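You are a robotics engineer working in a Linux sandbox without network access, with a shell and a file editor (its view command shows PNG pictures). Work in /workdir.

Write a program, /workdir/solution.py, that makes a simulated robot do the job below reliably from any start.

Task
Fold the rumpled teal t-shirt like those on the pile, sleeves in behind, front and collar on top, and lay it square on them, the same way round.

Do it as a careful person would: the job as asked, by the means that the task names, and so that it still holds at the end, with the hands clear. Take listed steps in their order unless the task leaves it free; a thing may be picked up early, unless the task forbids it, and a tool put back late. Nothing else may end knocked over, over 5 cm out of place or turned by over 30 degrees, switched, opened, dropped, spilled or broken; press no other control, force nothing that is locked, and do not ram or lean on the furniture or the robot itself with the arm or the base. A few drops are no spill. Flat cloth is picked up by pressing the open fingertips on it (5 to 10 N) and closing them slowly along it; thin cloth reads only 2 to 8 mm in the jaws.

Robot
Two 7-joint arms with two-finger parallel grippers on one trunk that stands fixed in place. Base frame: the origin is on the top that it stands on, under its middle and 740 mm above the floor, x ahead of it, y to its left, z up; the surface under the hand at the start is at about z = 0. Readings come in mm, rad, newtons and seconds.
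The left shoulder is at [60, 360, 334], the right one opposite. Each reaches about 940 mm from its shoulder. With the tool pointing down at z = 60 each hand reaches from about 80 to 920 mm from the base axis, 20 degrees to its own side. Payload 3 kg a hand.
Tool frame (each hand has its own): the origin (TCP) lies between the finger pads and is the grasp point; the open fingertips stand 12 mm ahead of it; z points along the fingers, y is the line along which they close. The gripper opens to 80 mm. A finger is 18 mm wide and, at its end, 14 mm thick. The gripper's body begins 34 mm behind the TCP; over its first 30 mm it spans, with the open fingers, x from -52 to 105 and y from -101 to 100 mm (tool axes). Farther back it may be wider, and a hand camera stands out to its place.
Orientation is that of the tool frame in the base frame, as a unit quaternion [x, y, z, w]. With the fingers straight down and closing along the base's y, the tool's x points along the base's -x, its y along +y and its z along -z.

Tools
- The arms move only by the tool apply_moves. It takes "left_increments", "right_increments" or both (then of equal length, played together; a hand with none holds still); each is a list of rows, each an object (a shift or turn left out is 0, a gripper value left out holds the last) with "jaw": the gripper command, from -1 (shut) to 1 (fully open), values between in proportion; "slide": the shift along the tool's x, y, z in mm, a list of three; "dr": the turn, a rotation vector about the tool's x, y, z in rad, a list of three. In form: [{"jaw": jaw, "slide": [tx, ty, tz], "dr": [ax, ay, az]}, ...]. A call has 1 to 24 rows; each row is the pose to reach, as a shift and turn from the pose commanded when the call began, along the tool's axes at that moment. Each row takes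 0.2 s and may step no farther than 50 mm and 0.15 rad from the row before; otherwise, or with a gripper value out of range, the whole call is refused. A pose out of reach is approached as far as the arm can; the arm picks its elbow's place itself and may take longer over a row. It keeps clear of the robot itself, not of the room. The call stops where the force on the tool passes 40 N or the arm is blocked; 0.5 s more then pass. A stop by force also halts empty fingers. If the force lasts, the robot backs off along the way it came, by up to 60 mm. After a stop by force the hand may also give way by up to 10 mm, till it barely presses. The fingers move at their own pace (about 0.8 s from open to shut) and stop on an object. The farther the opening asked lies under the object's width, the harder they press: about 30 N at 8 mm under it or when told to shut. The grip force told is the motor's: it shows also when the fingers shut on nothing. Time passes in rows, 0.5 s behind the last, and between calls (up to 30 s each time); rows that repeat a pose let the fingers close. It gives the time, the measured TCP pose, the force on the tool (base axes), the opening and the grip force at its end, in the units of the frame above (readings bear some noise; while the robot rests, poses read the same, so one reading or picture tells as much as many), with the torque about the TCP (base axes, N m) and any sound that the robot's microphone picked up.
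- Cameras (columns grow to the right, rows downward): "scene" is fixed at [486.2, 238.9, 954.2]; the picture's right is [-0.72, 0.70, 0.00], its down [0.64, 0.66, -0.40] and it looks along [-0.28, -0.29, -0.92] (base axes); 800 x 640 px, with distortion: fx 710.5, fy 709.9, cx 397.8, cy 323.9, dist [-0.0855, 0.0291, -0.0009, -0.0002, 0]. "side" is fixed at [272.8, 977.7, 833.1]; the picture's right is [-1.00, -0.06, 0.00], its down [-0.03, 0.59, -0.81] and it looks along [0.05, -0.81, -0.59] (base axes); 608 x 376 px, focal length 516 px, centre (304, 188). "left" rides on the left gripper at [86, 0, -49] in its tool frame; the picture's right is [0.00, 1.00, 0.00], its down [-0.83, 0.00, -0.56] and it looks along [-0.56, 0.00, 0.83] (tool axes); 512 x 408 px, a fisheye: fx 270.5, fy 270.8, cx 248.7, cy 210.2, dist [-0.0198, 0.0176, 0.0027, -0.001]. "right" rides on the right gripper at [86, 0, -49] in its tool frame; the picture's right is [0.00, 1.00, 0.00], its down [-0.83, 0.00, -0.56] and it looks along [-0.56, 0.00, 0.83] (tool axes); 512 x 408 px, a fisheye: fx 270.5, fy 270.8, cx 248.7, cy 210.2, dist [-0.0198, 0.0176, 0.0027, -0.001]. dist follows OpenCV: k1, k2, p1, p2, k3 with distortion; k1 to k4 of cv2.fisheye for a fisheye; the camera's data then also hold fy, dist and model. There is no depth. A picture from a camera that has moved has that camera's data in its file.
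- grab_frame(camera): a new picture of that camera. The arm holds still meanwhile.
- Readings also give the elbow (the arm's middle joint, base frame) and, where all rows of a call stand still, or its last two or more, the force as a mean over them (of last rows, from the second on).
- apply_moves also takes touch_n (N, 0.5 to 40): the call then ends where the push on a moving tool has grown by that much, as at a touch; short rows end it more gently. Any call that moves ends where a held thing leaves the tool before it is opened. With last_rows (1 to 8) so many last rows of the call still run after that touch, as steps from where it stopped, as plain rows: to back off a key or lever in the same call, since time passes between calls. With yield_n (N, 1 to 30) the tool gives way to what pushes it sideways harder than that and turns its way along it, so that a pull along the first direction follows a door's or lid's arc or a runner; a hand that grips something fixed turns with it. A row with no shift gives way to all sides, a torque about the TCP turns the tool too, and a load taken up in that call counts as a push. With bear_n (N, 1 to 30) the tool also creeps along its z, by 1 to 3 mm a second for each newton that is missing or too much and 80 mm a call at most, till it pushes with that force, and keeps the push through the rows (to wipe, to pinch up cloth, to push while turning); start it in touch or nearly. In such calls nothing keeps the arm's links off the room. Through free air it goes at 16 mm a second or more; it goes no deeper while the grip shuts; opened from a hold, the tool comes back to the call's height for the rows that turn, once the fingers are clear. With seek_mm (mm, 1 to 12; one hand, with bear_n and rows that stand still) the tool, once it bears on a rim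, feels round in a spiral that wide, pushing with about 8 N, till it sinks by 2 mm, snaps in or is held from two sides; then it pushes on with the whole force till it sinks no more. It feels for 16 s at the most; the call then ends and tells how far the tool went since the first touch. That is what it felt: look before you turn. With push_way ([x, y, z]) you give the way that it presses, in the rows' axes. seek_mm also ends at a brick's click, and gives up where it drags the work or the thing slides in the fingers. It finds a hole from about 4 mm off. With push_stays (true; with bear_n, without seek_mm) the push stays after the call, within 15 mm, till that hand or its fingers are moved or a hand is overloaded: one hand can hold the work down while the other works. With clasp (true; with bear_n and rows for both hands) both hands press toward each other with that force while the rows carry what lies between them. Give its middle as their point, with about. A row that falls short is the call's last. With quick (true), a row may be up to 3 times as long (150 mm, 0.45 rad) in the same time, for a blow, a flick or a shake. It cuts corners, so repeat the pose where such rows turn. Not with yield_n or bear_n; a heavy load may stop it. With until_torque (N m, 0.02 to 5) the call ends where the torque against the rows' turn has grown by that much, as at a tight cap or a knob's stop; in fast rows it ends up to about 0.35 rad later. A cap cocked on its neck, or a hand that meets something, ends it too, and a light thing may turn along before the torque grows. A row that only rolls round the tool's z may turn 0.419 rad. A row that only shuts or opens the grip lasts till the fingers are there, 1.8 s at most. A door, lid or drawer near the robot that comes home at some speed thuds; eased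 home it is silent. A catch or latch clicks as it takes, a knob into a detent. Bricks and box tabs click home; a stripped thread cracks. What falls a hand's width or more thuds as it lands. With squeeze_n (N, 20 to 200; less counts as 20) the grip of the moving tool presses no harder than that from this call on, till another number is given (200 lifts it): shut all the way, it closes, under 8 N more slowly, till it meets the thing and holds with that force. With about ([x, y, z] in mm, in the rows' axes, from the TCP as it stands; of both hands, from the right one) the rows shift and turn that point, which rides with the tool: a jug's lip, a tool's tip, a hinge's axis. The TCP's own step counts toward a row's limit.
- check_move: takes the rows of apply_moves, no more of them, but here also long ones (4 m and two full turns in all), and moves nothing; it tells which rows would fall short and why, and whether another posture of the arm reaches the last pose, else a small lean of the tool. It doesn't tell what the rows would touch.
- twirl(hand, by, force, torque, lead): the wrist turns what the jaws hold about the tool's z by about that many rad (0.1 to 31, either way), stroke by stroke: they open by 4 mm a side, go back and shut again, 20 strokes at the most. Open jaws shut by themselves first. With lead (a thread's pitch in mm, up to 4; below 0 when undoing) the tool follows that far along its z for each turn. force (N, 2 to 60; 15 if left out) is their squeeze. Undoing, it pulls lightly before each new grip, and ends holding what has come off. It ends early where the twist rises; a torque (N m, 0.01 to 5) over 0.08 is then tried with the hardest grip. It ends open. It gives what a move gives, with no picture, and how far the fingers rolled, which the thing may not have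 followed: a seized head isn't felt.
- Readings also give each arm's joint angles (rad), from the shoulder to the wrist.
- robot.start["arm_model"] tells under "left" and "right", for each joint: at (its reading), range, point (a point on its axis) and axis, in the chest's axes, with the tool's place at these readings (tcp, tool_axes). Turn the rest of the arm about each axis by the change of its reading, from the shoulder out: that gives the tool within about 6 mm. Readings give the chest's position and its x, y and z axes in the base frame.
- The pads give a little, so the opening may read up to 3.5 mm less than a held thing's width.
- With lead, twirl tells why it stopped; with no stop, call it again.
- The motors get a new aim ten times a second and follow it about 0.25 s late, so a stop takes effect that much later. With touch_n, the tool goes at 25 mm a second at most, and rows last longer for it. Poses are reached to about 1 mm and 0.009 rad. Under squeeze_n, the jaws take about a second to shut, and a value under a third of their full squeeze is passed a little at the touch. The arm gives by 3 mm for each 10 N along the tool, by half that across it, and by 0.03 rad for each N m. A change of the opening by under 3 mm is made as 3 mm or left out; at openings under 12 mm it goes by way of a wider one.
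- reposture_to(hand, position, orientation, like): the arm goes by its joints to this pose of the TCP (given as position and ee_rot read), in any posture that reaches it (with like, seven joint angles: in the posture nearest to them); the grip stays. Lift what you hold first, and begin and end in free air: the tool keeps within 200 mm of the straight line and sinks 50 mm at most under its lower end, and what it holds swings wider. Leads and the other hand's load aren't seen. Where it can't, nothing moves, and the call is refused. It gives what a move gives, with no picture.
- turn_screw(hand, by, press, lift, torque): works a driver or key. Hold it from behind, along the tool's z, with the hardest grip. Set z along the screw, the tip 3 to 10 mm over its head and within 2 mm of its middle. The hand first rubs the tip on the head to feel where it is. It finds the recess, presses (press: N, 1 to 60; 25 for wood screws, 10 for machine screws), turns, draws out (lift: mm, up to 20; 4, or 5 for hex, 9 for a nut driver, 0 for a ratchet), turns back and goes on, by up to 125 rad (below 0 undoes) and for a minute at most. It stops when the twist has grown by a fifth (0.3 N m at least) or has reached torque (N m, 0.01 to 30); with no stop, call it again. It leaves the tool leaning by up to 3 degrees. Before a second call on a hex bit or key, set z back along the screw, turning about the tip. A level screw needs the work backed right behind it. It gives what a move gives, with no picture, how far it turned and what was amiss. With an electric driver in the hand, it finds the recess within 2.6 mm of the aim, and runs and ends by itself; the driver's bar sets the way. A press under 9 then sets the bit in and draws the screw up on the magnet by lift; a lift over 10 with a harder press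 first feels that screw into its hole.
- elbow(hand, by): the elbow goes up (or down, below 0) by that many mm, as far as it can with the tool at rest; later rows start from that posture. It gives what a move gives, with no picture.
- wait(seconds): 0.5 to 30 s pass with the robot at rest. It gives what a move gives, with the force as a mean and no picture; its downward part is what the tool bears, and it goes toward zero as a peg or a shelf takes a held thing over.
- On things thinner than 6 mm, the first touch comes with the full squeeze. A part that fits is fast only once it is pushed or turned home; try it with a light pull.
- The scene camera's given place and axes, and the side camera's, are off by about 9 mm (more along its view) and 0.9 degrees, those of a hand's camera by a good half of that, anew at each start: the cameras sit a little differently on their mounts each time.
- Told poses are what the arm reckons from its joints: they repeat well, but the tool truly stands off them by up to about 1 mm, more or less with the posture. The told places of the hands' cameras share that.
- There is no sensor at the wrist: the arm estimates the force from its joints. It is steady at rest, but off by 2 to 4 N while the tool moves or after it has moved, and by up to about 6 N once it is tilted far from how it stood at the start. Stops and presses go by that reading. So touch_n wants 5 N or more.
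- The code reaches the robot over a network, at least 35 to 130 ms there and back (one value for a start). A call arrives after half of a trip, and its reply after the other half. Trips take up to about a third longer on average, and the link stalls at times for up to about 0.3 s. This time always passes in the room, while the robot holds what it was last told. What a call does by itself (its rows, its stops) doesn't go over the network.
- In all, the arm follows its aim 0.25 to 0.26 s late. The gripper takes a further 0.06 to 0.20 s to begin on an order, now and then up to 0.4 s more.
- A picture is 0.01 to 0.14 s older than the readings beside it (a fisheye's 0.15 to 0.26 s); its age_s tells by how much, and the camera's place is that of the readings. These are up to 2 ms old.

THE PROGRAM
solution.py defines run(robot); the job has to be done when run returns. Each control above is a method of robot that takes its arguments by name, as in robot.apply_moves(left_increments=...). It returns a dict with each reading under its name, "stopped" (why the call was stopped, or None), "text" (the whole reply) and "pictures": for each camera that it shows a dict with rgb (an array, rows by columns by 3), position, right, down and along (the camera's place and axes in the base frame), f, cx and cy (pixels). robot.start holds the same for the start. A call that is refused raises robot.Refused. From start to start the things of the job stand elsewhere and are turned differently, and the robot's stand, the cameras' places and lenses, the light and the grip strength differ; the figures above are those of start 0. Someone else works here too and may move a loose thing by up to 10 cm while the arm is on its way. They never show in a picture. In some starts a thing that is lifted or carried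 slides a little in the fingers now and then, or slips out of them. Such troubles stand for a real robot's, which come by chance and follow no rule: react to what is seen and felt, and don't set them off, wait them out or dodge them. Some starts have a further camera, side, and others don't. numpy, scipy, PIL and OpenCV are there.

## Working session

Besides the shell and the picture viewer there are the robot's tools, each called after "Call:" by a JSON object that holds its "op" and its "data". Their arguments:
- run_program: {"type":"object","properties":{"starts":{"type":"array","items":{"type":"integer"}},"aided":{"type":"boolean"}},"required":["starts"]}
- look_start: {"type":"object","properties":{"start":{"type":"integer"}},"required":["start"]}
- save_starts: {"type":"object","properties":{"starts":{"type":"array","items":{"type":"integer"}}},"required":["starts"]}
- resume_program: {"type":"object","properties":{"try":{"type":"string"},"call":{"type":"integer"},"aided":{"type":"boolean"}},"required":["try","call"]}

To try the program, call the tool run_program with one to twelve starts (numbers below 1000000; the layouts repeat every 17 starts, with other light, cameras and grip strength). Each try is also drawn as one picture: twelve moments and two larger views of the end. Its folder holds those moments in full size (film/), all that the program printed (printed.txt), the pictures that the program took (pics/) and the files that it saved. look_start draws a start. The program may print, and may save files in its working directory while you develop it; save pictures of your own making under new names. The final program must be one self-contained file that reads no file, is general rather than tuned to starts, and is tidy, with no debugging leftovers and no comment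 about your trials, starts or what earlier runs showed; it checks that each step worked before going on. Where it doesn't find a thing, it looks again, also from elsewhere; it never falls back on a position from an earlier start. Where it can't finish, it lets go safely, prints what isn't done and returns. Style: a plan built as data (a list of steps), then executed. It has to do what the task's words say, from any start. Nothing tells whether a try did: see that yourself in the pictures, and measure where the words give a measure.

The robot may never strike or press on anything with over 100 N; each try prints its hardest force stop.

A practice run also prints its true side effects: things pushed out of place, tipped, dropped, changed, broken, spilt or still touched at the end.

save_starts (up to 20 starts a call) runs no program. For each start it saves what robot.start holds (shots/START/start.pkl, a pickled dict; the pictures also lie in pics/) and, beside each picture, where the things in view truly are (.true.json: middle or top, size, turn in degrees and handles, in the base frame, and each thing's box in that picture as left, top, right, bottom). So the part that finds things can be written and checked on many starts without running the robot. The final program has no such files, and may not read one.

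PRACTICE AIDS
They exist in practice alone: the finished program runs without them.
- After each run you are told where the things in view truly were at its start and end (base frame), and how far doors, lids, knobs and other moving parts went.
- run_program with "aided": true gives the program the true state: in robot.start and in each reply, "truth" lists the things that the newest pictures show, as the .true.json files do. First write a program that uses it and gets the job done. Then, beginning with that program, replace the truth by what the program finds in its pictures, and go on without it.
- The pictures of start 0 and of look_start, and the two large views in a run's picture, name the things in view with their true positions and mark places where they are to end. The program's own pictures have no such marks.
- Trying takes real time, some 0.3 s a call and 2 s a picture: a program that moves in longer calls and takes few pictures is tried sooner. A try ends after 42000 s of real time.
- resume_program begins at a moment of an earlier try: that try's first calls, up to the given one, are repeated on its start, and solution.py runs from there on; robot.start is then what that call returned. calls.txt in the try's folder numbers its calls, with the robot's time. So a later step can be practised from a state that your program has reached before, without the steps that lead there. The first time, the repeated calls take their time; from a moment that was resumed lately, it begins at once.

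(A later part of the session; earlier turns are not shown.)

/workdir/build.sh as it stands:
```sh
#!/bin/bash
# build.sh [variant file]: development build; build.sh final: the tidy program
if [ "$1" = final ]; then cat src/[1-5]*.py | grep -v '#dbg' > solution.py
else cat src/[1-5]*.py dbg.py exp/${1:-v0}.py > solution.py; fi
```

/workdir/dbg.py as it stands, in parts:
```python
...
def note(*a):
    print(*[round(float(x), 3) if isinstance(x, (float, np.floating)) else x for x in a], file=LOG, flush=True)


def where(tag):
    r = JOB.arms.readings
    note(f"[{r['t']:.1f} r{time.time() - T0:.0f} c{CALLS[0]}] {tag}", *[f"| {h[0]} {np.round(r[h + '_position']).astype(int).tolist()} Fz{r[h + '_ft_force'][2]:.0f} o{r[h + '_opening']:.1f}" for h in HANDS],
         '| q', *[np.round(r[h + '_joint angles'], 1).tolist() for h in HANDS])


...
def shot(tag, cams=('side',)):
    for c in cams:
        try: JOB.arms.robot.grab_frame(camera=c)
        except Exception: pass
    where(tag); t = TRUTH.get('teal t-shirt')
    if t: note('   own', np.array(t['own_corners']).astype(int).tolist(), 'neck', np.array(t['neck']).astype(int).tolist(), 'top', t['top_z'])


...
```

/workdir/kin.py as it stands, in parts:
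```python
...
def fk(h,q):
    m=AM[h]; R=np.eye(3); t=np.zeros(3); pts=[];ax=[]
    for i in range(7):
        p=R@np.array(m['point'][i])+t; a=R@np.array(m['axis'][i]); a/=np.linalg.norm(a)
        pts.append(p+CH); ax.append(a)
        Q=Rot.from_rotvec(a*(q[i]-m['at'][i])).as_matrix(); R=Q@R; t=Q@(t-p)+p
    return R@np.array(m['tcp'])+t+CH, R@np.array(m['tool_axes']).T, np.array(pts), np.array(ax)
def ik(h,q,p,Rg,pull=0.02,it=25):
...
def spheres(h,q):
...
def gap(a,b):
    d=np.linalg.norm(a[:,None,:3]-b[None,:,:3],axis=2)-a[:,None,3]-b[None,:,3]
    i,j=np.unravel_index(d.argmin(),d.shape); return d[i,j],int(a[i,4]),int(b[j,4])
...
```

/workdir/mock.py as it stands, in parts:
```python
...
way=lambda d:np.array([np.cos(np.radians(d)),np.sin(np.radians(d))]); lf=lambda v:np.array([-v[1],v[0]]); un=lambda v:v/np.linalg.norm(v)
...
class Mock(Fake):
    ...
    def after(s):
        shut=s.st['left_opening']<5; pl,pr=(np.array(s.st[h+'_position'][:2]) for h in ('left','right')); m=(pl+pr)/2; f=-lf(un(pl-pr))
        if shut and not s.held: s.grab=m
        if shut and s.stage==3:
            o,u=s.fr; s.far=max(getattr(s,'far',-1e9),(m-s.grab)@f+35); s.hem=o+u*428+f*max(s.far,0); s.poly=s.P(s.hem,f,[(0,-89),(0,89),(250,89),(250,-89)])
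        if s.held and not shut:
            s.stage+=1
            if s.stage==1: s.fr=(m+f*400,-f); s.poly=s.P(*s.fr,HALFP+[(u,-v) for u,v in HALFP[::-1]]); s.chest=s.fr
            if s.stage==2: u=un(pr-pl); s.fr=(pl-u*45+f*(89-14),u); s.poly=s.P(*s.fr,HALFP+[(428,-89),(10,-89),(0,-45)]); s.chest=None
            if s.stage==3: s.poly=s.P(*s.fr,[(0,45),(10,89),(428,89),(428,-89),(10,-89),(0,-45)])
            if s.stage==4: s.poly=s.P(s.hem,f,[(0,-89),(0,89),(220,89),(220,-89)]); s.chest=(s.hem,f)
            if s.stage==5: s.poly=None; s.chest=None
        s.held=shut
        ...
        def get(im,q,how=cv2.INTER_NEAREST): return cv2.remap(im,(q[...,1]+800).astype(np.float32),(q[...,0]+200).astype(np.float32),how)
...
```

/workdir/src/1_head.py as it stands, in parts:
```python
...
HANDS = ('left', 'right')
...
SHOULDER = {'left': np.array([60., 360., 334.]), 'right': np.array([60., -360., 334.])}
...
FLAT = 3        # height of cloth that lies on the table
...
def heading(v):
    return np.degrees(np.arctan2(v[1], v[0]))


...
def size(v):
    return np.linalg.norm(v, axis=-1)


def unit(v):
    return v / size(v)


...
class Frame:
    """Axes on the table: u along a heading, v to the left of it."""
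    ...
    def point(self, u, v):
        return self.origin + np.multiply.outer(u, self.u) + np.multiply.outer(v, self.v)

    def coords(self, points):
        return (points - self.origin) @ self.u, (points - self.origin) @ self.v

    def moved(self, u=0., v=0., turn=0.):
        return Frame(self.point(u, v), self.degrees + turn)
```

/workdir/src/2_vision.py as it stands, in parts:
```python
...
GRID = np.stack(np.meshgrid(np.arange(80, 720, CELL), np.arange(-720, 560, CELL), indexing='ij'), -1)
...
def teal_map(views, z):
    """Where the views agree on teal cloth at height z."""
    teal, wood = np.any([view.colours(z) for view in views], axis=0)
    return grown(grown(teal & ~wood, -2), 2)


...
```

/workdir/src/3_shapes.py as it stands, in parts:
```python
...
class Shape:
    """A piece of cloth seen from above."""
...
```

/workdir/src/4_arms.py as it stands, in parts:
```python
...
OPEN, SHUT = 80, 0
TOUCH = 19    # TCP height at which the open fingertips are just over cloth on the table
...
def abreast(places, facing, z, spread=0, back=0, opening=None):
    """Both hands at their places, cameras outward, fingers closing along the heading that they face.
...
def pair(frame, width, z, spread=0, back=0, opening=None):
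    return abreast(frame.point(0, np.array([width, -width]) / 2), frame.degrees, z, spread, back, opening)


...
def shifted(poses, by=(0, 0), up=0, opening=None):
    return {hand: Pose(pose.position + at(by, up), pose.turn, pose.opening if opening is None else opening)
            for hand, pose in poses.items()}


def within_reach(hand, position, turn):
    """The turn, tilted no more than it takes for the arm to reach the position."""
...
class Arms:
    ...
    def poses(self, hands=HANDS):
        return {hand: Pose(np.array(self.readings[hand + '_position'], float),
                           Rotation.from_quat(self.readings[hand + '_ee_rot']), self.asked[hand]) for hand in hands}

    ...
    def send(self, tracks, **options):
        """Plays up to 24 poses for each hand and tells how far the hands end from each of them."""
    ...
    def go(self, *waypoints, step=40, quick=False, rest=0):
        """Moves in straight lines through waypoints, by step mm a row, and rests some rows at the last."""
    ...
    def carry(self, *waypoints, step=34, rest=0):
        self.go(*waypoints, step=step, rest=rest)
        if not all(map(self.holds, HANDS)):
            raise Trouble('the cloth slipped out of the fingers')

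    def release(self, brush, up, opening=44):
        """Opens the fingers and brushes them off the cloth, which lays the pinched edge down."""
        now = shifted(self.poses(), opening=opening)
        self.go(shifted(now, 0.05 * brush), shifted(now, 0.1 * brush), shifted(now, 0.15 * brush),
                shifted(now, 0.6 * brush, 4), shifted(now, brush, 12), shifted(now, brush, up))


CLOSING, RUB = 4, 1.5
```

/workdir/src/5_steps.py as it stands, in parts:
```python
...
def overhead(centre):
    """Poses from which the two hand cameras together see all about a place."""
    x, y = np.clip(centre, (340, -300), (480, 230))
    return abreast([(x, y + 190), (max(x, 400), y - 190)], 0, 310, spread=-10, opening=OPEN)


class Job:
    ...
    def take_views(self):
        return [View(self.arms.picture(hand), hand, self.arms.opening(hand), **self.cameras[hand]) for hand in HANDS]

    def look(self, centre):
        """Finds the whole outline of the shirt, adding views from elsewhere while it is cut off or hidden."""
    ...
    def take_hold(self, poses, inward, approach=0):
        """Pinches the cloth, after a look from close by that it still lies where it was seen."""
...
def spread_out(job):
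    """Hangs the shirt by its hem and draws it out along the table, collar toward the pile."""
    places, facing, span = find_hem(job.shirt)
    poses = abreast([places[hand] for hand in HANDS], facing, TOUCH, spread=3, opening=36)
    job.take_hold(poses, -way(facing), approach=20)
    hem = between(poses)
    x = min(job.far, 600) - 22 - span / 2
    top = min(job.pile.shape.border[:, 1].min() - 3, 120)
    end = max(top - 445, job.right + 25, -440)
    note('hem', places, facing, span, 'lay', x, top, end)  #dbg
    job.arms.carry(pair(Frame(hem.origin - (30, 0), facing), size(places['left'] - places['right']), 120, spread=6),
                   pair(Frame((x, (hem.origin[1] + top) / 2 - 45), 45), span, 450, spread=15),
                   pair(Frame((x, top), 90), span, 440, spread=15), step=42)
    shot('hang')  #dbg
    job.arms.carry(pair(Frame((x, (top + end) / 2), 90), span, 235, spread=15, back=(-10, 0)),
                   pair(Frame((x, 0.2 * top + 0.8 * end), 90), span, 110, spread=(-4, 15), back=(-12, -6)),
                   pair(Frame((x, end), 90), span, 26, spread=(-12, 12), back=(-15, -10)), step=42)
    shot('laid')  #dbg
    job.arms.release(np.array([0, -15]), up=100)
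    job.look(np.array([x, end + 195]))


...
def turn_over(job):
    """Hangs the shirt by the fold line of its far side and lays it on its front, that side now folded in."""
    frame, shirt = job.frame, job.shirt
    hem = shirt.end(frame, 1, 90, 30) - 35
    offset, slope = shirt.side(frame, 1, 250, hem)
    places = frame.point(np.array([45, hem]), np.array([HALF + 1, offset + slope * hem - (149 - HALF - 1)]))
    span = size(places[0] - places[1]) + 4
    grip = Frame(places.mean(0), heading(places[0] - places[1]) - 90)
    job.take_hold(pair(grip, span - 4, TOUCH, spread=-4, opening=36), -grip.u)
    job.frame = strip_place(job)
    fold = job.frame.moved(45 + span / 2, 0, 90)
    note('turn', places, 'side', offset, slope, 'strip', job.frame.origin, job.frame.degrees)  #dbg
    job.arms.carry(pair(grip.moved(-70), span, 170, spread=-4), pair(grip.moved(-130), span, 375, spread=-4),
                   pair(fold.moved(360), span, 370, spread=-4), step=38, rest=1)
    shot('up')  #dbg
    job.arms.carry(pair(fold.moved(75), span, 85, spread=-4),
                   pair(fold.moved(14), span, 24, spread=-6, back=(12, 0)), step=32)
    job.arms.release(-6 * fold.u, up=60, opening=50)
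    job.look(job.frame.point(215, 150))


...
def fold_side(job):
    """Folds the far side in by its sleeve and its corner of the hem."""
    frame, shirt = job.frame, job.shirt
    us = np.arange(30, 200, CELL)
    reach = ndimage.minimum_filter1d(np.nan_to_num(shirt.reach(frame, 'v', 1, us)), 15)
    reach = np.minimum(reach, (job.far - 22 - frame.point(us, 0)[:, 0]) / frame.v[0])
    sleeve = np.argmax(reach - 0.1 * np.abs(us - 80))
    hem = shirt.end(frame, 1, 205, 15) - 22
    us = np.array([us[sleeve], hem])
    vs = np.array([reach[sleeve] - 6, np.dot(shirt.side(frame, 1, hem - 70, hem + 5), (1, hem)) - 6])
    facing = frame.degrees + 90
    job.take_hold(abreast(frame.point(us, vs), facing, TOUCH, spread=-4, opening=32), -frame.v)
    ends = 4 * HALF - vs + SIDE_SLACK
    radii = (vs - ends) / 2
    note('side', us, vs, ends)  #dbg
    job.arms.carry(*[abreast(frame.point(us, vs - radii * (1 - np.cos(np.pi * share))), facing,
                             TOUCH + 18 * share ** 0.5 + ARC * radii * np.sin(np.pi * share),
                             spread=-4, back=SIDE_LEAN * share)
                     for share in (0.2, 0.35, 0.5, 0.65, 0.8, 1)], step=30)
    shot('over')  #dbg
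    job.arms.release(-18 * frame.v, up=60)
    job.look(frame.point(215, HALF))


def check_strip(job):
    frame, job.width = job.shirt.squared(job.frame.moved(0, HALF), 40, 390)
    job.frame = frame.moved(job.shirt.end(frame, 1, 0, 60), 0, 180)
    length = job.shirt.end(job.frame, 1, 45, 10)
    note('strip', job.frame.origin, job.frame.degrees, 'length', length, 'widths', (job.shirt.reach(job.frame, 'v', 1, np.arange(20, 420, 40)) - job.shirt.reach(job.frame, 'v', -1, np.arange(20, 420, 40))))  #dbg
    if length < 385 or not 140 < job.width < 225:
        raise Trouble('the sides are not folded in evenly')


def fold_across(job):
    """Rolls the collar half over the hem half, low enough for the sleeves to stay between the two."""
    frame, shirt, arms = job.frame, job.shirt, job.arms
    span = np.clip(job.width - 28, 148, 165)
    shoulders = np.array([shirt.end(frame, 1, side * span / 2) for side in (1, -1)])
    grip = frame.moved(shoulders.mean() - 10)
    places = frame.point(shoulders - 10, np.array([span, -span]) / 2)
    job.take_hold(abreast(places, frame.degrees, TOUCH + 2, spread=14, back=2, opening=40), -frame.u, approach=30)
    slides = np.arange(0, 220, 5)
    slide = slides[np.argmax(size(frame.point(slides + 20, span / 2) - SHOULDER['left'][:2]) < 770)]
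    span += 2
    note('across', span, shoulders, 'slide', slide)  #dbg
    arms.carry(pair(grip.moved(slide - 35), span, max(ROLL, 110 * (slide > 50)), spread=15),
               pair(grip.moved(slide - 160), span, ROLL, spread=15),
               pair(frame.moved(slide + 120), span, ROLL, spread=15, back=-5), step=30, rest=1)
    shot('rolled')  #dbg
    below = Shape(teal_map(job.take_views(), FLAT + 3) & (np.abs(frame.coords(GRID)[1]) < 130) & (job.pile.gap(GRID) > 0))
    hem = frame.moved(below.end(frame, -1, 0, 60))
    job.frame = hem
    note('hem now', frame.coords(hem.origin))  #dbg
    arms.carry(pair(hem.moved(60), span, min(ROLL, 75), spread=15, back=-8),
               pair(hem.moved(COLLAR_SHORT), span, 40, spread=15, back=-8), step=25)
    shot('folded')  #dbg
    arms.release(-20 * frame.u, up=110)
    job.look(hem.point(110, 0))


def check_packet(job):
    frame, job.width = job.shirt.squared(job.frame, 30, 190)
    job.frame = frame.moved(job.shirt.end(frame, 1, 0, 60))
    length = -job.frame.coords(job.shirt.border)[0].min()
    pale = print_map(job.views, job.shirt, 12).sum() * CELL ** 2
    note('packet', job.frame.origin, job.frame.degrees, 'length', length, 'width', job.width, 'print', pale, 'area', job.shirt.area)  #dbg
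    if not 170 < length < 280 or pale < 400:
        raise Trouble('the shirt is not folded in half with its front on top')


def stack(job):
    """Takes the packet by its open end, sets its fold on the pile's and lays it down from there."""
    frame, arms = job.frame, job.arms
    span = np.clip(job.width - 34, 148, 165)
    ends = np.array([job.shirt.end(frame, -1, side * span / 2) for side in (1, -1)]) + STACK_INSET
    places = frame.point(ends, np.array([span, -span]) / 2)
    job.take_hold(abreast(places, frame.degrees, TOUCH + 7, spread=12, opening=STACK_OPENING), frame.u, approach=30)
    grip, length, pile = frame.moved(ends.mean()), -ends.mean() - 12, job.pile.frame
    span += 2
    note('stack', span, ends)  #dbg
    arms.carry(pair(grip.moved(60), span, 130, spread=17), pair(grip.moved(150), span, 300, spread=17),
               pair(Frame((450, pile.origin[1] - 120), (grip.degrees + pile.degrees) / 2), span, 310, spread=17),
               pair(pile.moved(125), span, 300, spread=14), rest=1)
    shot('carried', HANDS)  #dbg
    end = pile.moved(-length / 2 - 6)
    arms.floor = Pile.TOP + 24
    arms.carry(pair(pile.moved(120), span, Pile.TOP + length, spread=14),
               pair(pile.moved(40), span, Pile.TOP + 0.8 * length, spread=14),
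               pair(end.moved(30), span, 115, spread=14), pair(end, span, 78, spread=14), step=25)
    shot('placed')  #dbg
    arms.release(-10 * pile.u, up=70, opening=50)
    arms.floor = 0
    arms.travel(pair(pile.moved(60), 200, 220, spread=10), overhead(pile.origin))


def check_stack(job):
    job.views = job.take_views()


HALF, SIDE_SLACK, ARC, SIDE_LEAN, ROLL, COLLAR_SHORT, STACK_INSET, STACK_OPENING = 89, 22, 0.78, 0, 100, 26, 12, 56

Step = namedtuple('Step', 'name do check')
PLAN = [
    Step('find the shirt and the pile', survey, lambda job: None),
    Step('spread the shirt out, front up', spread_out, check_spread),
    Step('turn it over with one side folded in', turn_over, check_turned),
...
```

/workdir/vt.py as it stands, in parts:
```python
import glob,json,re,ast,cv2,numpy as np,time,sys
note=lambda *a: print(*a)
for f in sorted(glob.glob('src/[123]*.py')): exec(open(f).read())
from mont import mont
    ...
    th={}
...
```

View /workdir/tmp/a.png

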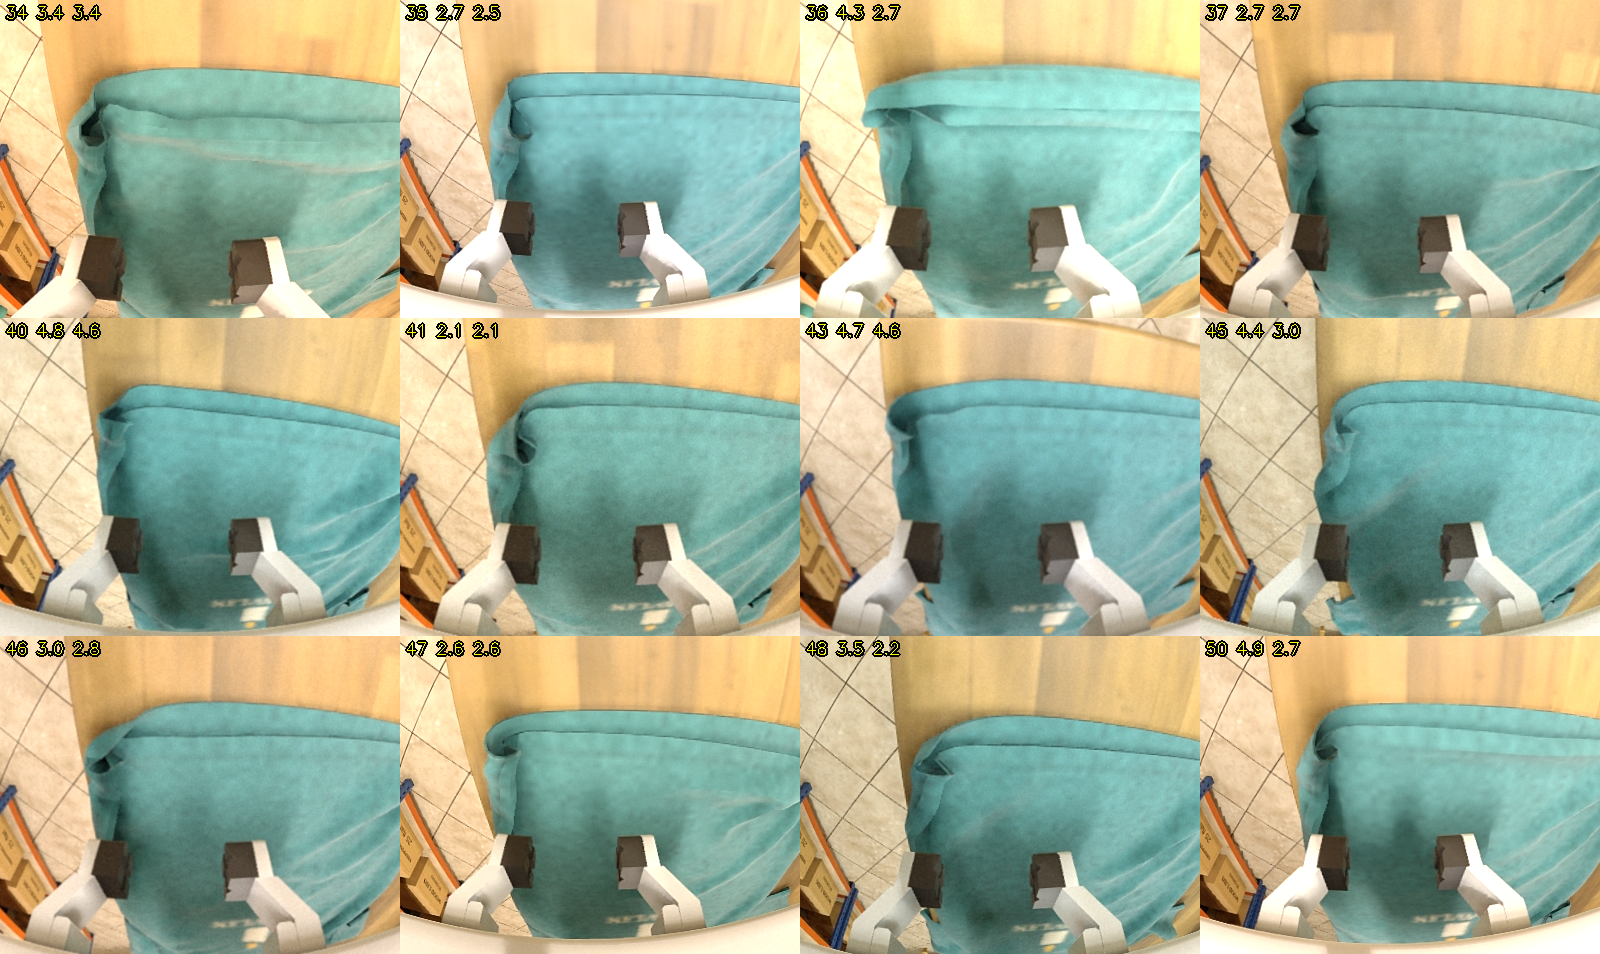

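```bash
cd /workdir
cat > tmp/g.py <<'EOF'
import sys; sys.path.insert(0,'.')
from kin import *
exec(open('src/1_head.py').read()); exec(open('src/4_arms.py').read())
np.set_printoptions(precision=1,suppress=True)
def fam(h,P,q0):
    out=[]; q=ik(h,q0,*P[:2],pull=0.3,it=60)[0]
    for _ in range(4): q=ik(h,q,*P[:2],pull=0.5,it=20)[0]
    out.append((0,q))
    for sg in (1,-1):
        qq=q.copy()
        for k in range(1,5):
            for _ in range(3):
                t,R,pts,ax=fk(h,qq); J=np.vstack([np.cross(ax,t-pts).T/1000,0.3*ax.T]); n=np.linalg.svd(J)[2][-1]
                sw=unit(pts[5]-pts[1]); e=pts[3]; de=sum(n[i]*np.cross(ax[i],e-pts[i]) for i in range(3)); r=np.cross(sw,e-pts[1]); rate=de@r/(r@r)
                qq,er,a=ik(h,qq+n*np.clip(sg*np.radians(4)/rate,-.5,.5),*P[:2],pull=0,it=10)
            if er+200*a<2: out.append((sg*k*12,qq))
    return [(a,spheres(h,q)) for a,q in out]
def ev(x,y,phi,z,sp,back=0,w=152):
    P=pair(Frame((x,y),phi),w,z,spread=sp,back=back); P={h:(p.position,within_reach(h,p.position,p.turn)) for h,p in P.items()}
    L=fam('left',P['left'],[1,.8,0,1.7,-.5,.6,1.7]); R=fam('right',P['right'],[.3,.4,0,2.4,0,.6,-3])
    G=np.array([[gap(a,b)[0] for _,b in R] for _,a in L]); i,j=np.unravel_index(G.argmax(),G.shape)
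    return '%4.0f/%3.0f'%(G[0,0],G.max())
if __name__=='__main__':
  print('ok   ',ev(420,-330,102,40,15,-8),ev(400,-238,102,67,15,-5),ev(420,-350,102,150,15,-8),ev(353,-18,103,17,14,2))
  print('block',ev(375,-356,102,110,15,-8),ev(338,-228,99,96,15,-5))
  for x in (440,):
    for phi in (100,90,80,70):
        print(x,phi,*[ev(x,y,phi,70,15) for y in (-330,-280,-230,-180,-100,0)],'|',*[ev(x,y,phi,70,(15,22)) for y in (-330,-230)])
EOF
time python tmp/g.py
```

```text
ok      -5/ 63   -9/ 74   -1/ 43  -15/ 60
block  -10/ 26  -16/ 52
440 100   14/ 62    9/ 71    6/ 74    5/ 61    4/ 57    7/ 60 |   38/ 76   33/ 85
440 90   27/ 77   24/ 74   23/ 62   24/ 59   28/ 64   37/ 69 |   54/ 86   50/ 85
440 80   44/ 72   44/ 64   45/ 62   48/ 67   55/ 74   53/ 80 |   71/ 85   71/ 86
440 70   63/ 63   64/ 65   60/ 71   57/ 77   54/ 80   54/ 80 |   87/ 87   88/ 88
real	0m4.384s
user	0m4.396s
sys	0m0.083s
```

```bash
cd /workdir && python - <<'EOF'
p='src/4_arms.py'; s=open(p).read()
a=s.index('    def release(self'); b=s.index('CLOSING, RUB')
s=s[:a]+'''    def release(self, toward, sweep, up=60, opening=30):
        """Opens the fingers on the side toward a heading, and lets the other finger roll the pinched edge out."""
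        now, toward = shifted(self.poses(), opening=opening), way(toward)
        aside = min(opening / 2 - 2, sweep)
        self.go(*[shifted(now, toward * aside * share) for share in (0.2, 0.6, 1)],
                shifted(now, toward * sweep), shifted(now, toward * (sweep + 5), 12),
                shifted(now, toward * (sweep + 5), 24), step=13)
        self.go(shifted(self.poses(), up=up - 24))


'''+s[b:]
open(p,'w').write(s)
p='src/5_steps.py'; s=open(p).read()
def rep(a,b):
    global s
    assert a in s,a
    s=s.replace(a,b)
rep("x = min(job.far, 600) - 22 - span / 2","x = min(job.far - 22, 570) - span / 2")
rep("""span, 26, spread=(-12, 12), back=(-15, -10)), step=42)""","""span, (23, 21), spread=(-12, 12), back=(-12, HEM_LEAN)), step=42)""")
rep("job.arms.release(np.array([0, -15]), up=100)","job.arms.release(-90, HEM_SWEEP, up=100)")
rep("hem = shirt.end(frame, 1, 90, 30) - 35","hem = shirt.end(frame, 1, 90, 30) - TURN_INSET")
rep("""    job.arms.carry(pair(grip.moved(-70), span, 170, spread=-4), pair(grip.moved(-130), span, 375, spread=-4),
""","""    if TAUT:  #dbg
        job.arms.carry(pair(grip.moved(-70), span - 10, 170, spread=-4), rest=2); where('slack')  #dbg
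        job.arms.send({h: [pair(grip.moved(-70), span - 10 + 5 * i, 170, spread=-4, opening=SHUT)[h] for i in range(1, 8)] for h in HANDS}, touch_n=5); where('taut')  #dbg
        note('span', span, size(job.arms.poses()['left'].position - job.arms.poses()['right'].position), job.arms.readings['left_ft_force'], job.arms.readings['right_ft_force'])  #dbg
    job.arms.carry(pair(grip.moved(-70), span, 170, spread=-4), pair(grip.moved(-130), span, 375, spread=-4),
""")
rep("job.arms.release(-6 * fold.u, up=60, opening=50)","job.arms.release(fold.degrees + 180, 2, opening=50)")
a=s.index("    facing = frame.degrees + 90\n"); b=s.index("def check_strip")
s=s[:a]+'''    job.take_hold(abreast(frame.point(us, vs), frame.degrees + 90, TOUCH, spread=-4, opening=SIDE_OPENING), -frame.v)
    pull = np.clip(min(job.far - 208, 365) - frame.point(hem, 0)[0], 15, 70)
    frame = job.frame = frame.moved(hem, HALF + pull, -np.clip(frame.degrees + 87, 0, 10)).moved(-hem, -HALF)
    ends = 4 * HALF - vs + np.array(SIDE_SLACK)
    radii = (vs - ends) / 2
    note('side', us, vs, ends, 'pull', pull, 'aim', frame.origin, frame.degrees)  #dbg
    job.arms.carry(*[abreast(frame.point(us, vs - radii * (1 - np.cos(np.pi * share))), frame.degrees + 90,
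                             TOUCH + 6 + np.array([7, 2]) * share + ARC * radii * np.sin(np.pi * share),
                             spread=-4, back=SIDE_LEAN * share)
                     for share in (0, 0.2, 0.35, 0.5, 0.65, 0.8, 1)], step=30)
    shot('over')  #dbg
    job.arms.release(frame.degrees - 90, SIDE_SWEEP)
    job.look(frame.point(215, HALF))


'''+s[b:]
a=s.index("    grip = frame.moved(shoulders.mean() - 10)"); b=s.index("def check_packet")
s=s[:a]+'''    opening, inset = SHOULDER_GRIP
    grip, skew = frame.moved(shoulders.mean() - inset), np.degrees(np.arctan((shoulders[0] - shoulders[1]) / span))
    job.take_hold(pair(grip.moved(turn=-skew), span, TOUCH + 2, spread=14, back=2, opening=opening), -frame.u, approach=30)
    slides = np.arange(0, 220, 5)
    slide = slides[np.argmax(size(frame.point(slides + 20, span / 2) - SHOULDER['left'][:2]) < 735)]
    span += 2
    note('across', span, shoulders, 'slide', slide)  #dbg
    arms.carry(pair(grip.moved(slide - 35, 0, -skew), span, max(ROLL, 110 * (slide > 50)), spread=(15, 20)),
               pair(grip.moved(slide - 160), span, ROLL, spread=(15, 20)),
               pair(frame.moved(slide + 120, 0, skew), span, ROLL, spread=(15, 20)), step=30, rest=1)
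    shot('rolled')  #dbg
    below = Shape(teal_map(job.take_views(), FLAT + 3) & (np.abs(frame.coords(GRID)[1]) < 130) & (job.pile.gap(GRID) > 0))
    hem = frame.moved(below.end(frame, -1, 0, 60))
    job.frame = hem
    note('hem now', frame.coords(hem.origin)[0])  #dbg
    end = hem.moved(inset + opening / 2, 0, skew)
    arms.carry(pair(end.moved(35), span, min(ROLL, 70), spread=(15, 20)),
               pair(end, span, COLLAR_HEIGHT, spread=14, back=COLLAR_LEAN), step=25)
    shot('folded')  #dbg
    arms.release(frame.degrees + 180, COLLAR_SWEEP, up=70)
    job.look(hem.point(110, 0))


'''+s[b:]
rep("for side in (1, -1)]) + STACK_INSET","for side in (1, -1)]) + STACK_OPENING / 2 - 12")
rep("TOUCH + 7, spread=12, opening","TOUCH + 7, spread=13, opening")
rep("-ends.mean() - 12, job.pile.frame","-ends.mean() - STACK_OPENING / 2 + 10, job.pile.frame")
rep("end = pile.moved(-length / 2 - 6)","end = pile.moved(job.pile.length / 2 - length)")
rep("arms.release(-10 * pile.u, up=70, opening=50)","arms.release(pile.degrees + 180, STACK_SWEEP, up=70, opening=44)")
rep("pair(pile.moved(60), 200, 220, spread=10), overhead(pile.origin))","pair(pile.moved(60), 200, 220, spread=10), pair(pile.moved(max(0, 400 - pile.origin[0])), 280, 290, spread=-4, opening=OPEN))")
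rep("""    job.views = job.take_views()


HALF, SIDE_SLACK, ARC, SIDE_LEAN, ROLL, COLLAR_SHORT, STACK_INSET, STACK_OPENING = 89, 22, 0.78, 0, 100, 26, 12, 56
""","""    job.views = job.take_views()
    verdict()  #dbg


HALF, SIDE_SLACK, ARC, SIDE_LEAN, ROLL, STACK_OPENING = 89, (40, 24), 0.78, 10, 80, 64
HEM_SWEEP, HEM_LEAN, TURN_INSET, SIDE_OPENING, SIDE_SWEEP = 45, -10, 42, 32, 35
SHOULDER_GRIP, COLLAR_HEIGHT, COLLAR_LEAN, COLLAR_SWEEP, STACK_SWEEP = (40, 10), 30, 0, 45, 20
TAUT = 0  #dbg
""")
rep("    note('stack', span, ends)","    note('stack', span, ends, 'length', length)")
open(p,'w').write(s)
s=open('dbg.py').read()
s+='''

def verdict():
    t, p = TRUTH.get('teal t-shirt'), TRUTH.get('folded teal t-shirt')
    if not (t and p): return
    F = Frame(p['centre'][:2], p['yaw'] - 90); c = lambda q: np.round(np.array(F.coords(np.array(q)[..., :2])).T).astype(int).tolist()
    k = np.array(t['corners'])[:, :2]; e = k[1] - k[0]
    note('VERDICT centre', c(t['centre']), 'turn', round((heading(e) - F.degrees + 45) % 90 - 45, 1), 'box', np.round([size(e), size(k[2] - k[1])]), 'top', t['top_z'],
         'neck', c(t['neck']), t['neck'][2], 'own', c(t['own_corners']), 'open', t['lies_open'])
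'''
open('dbg.py','w').write(s)
EOF
cat > exp/v2.py <<'EOF'
def VARIANTS(k):
    i = [0, 1, 2, 3, 6, 7, 9, 11, 12, 13, 14, 16, 4, 5, 8, 10, 15].index(k)
    return dict(HEM_SWEEP=(45, 60, 45)[i % 3], HEM_LEAN=(-10, 0, 28)[i % 3], TAUT=i in (1, 8), TURN_INSET=(42, 50)[i % 2],
                SIDE_SWEEP=(30, 45)[i % 2], SIDE_LEAN=(10, 25)[i // 6 % 2],
                SHOULDER_GRIP=((40, 10), (30, 7), (30, 2))[i // 2 % 3], COLLAR_SWEEP=(45, 60)[i % 2], COLLAR_LEAN=(0, 12)[i // 6 % 2], ROLL=(70, 100)[i // 3 % 2],
                STACK_OPENING=(64, 52, 76)[i % 3], STACK_SWEEP=(15, 40)[i // 2 % 2])
EOF
cat > mk_check.sh <<'EOF'
#!/bin/bash
python mock.py "$@" | python -c "
import sys,re
for l in sys.stdin:
    w=re.findall(r'\((\d+), \[([^\]]*)\]',l); w=[(n,[float(x) for x in v.split(',')]) for n,v in w]
    print(l[:22].split('(')[0].strip() if l[0].isdigit() else l.strip(),[(n,v) for n,v in w if max(v[:2])>3 or v[3]<5 or v[4]<4], 'arms',[(n,v[2]) for n,v in w if v[2]<0])"
EOF
chmod +x mk_check.sh
python - <<'EOF'
s=open('/workdir/mock.py').read()
s=s.replace("if s.stage==3: s.poly=","if s.stage==3: s.fr=(g['JOB'].frame.point(0,89),g['JOB'].frame.u); s.poly=")
open('/workdir/mock.py','w').write(s)
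EOF
./build.sh v2; (./mk_check.sh 0 1 2 3 6 7 > tmp/m1.txt &  ./mk_check.sh 9 11 12 13 14 16 > tmp/m2.txt; wait); cat tmp/m1.txt tmp/m2.txt
```

```text
0 t 95 stage 5 [] arms [('27', -18.0), ('28', -39.0), ('29', -38.0), ('30', -22.0)]
1 t 98 stage 5 [] arms [('29', -24.0), ('30', -50.0), ('31', -52.0), ('32', -30.0), ('37', -1.0), ('38', -1.0), ('39', -1.0)]
2 t 98 stage 5 [] arms [('28', -7.0), ('29', -7.0), ('38', -9.0)]
3 t 95 stage 5 [] arms [('27', -26.0), ('28', -52.0), ('29', -54.0), ('30', -35.0), ('35', -3.0), ('36', -2.0), ('37', -3.0)]
6 t 96 stage 5 [] arms [('27', -23.0), ('28', -43.0), ('29', -42.0), ('30', -28.0)]
7 t 96 stage 5 [] arms [('27', -31.0), ('28', -54.0), ('29', -56.0), ('30', -35.0), ('35', -7.0), ('36', -6.0), ('37', -7.0), ('38', -1.0)]
9 t 96 stage 5 [('24', [0.0, 8.0, 130.0, 162.0, 13.0])] arms [('28', -4.0), ('29', -4.0)]
11 t 96 stage 5 [('24', [0.0, 13.0, 136.0, 150.0, 13.0])] arms [('28', -2.0), ('29', -3.0), ('35', -1.0), ('36', -2.0), ('37', -3.0)]
12 t 99 stage 5 [('26', [0.0, 8.0, 130.0, 162.0, 13.0])] arms [('30', -4.0), ('31', -3.0), ('38', -2.0), ('39', -3.0)]
13 t 96 stage 5 [('24', [0.0, 8.0, 127.0, 161.0, 13.0])] arms [('38', -3.0)]
14 t 95 stage 5 [('24', [0.0, 6.0, 150.0, 162.0, 13.0])] arms [('28', -10.0), ('29', -14.0), ('35', -6.0), ('36', -8.0), ('37', -8.0), ('38', -1.0), ('41', -1.0), ('42', -1.0)]
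16 t 96 stage 5 [('24', [0.0, 8.0, 145.0, 159.0, 13.0])] arms [('35', -1.0), ('36', -3.0), ('37', -4.0)]
```

```bash
cd /workdir && sed -i 's/SIDE_LEAN=(10, 25)\[/SIDE_LEAN=(8, np.array([25, 8]))[/' exp/v2.py && ./build.sh v2 && ./mk_check.sh 11
```

```text
11 t 96 stage 5 [] arms [('27', -15.0), ('28', -33.0), ('29', -32.0), ('30', -17.0)]
```

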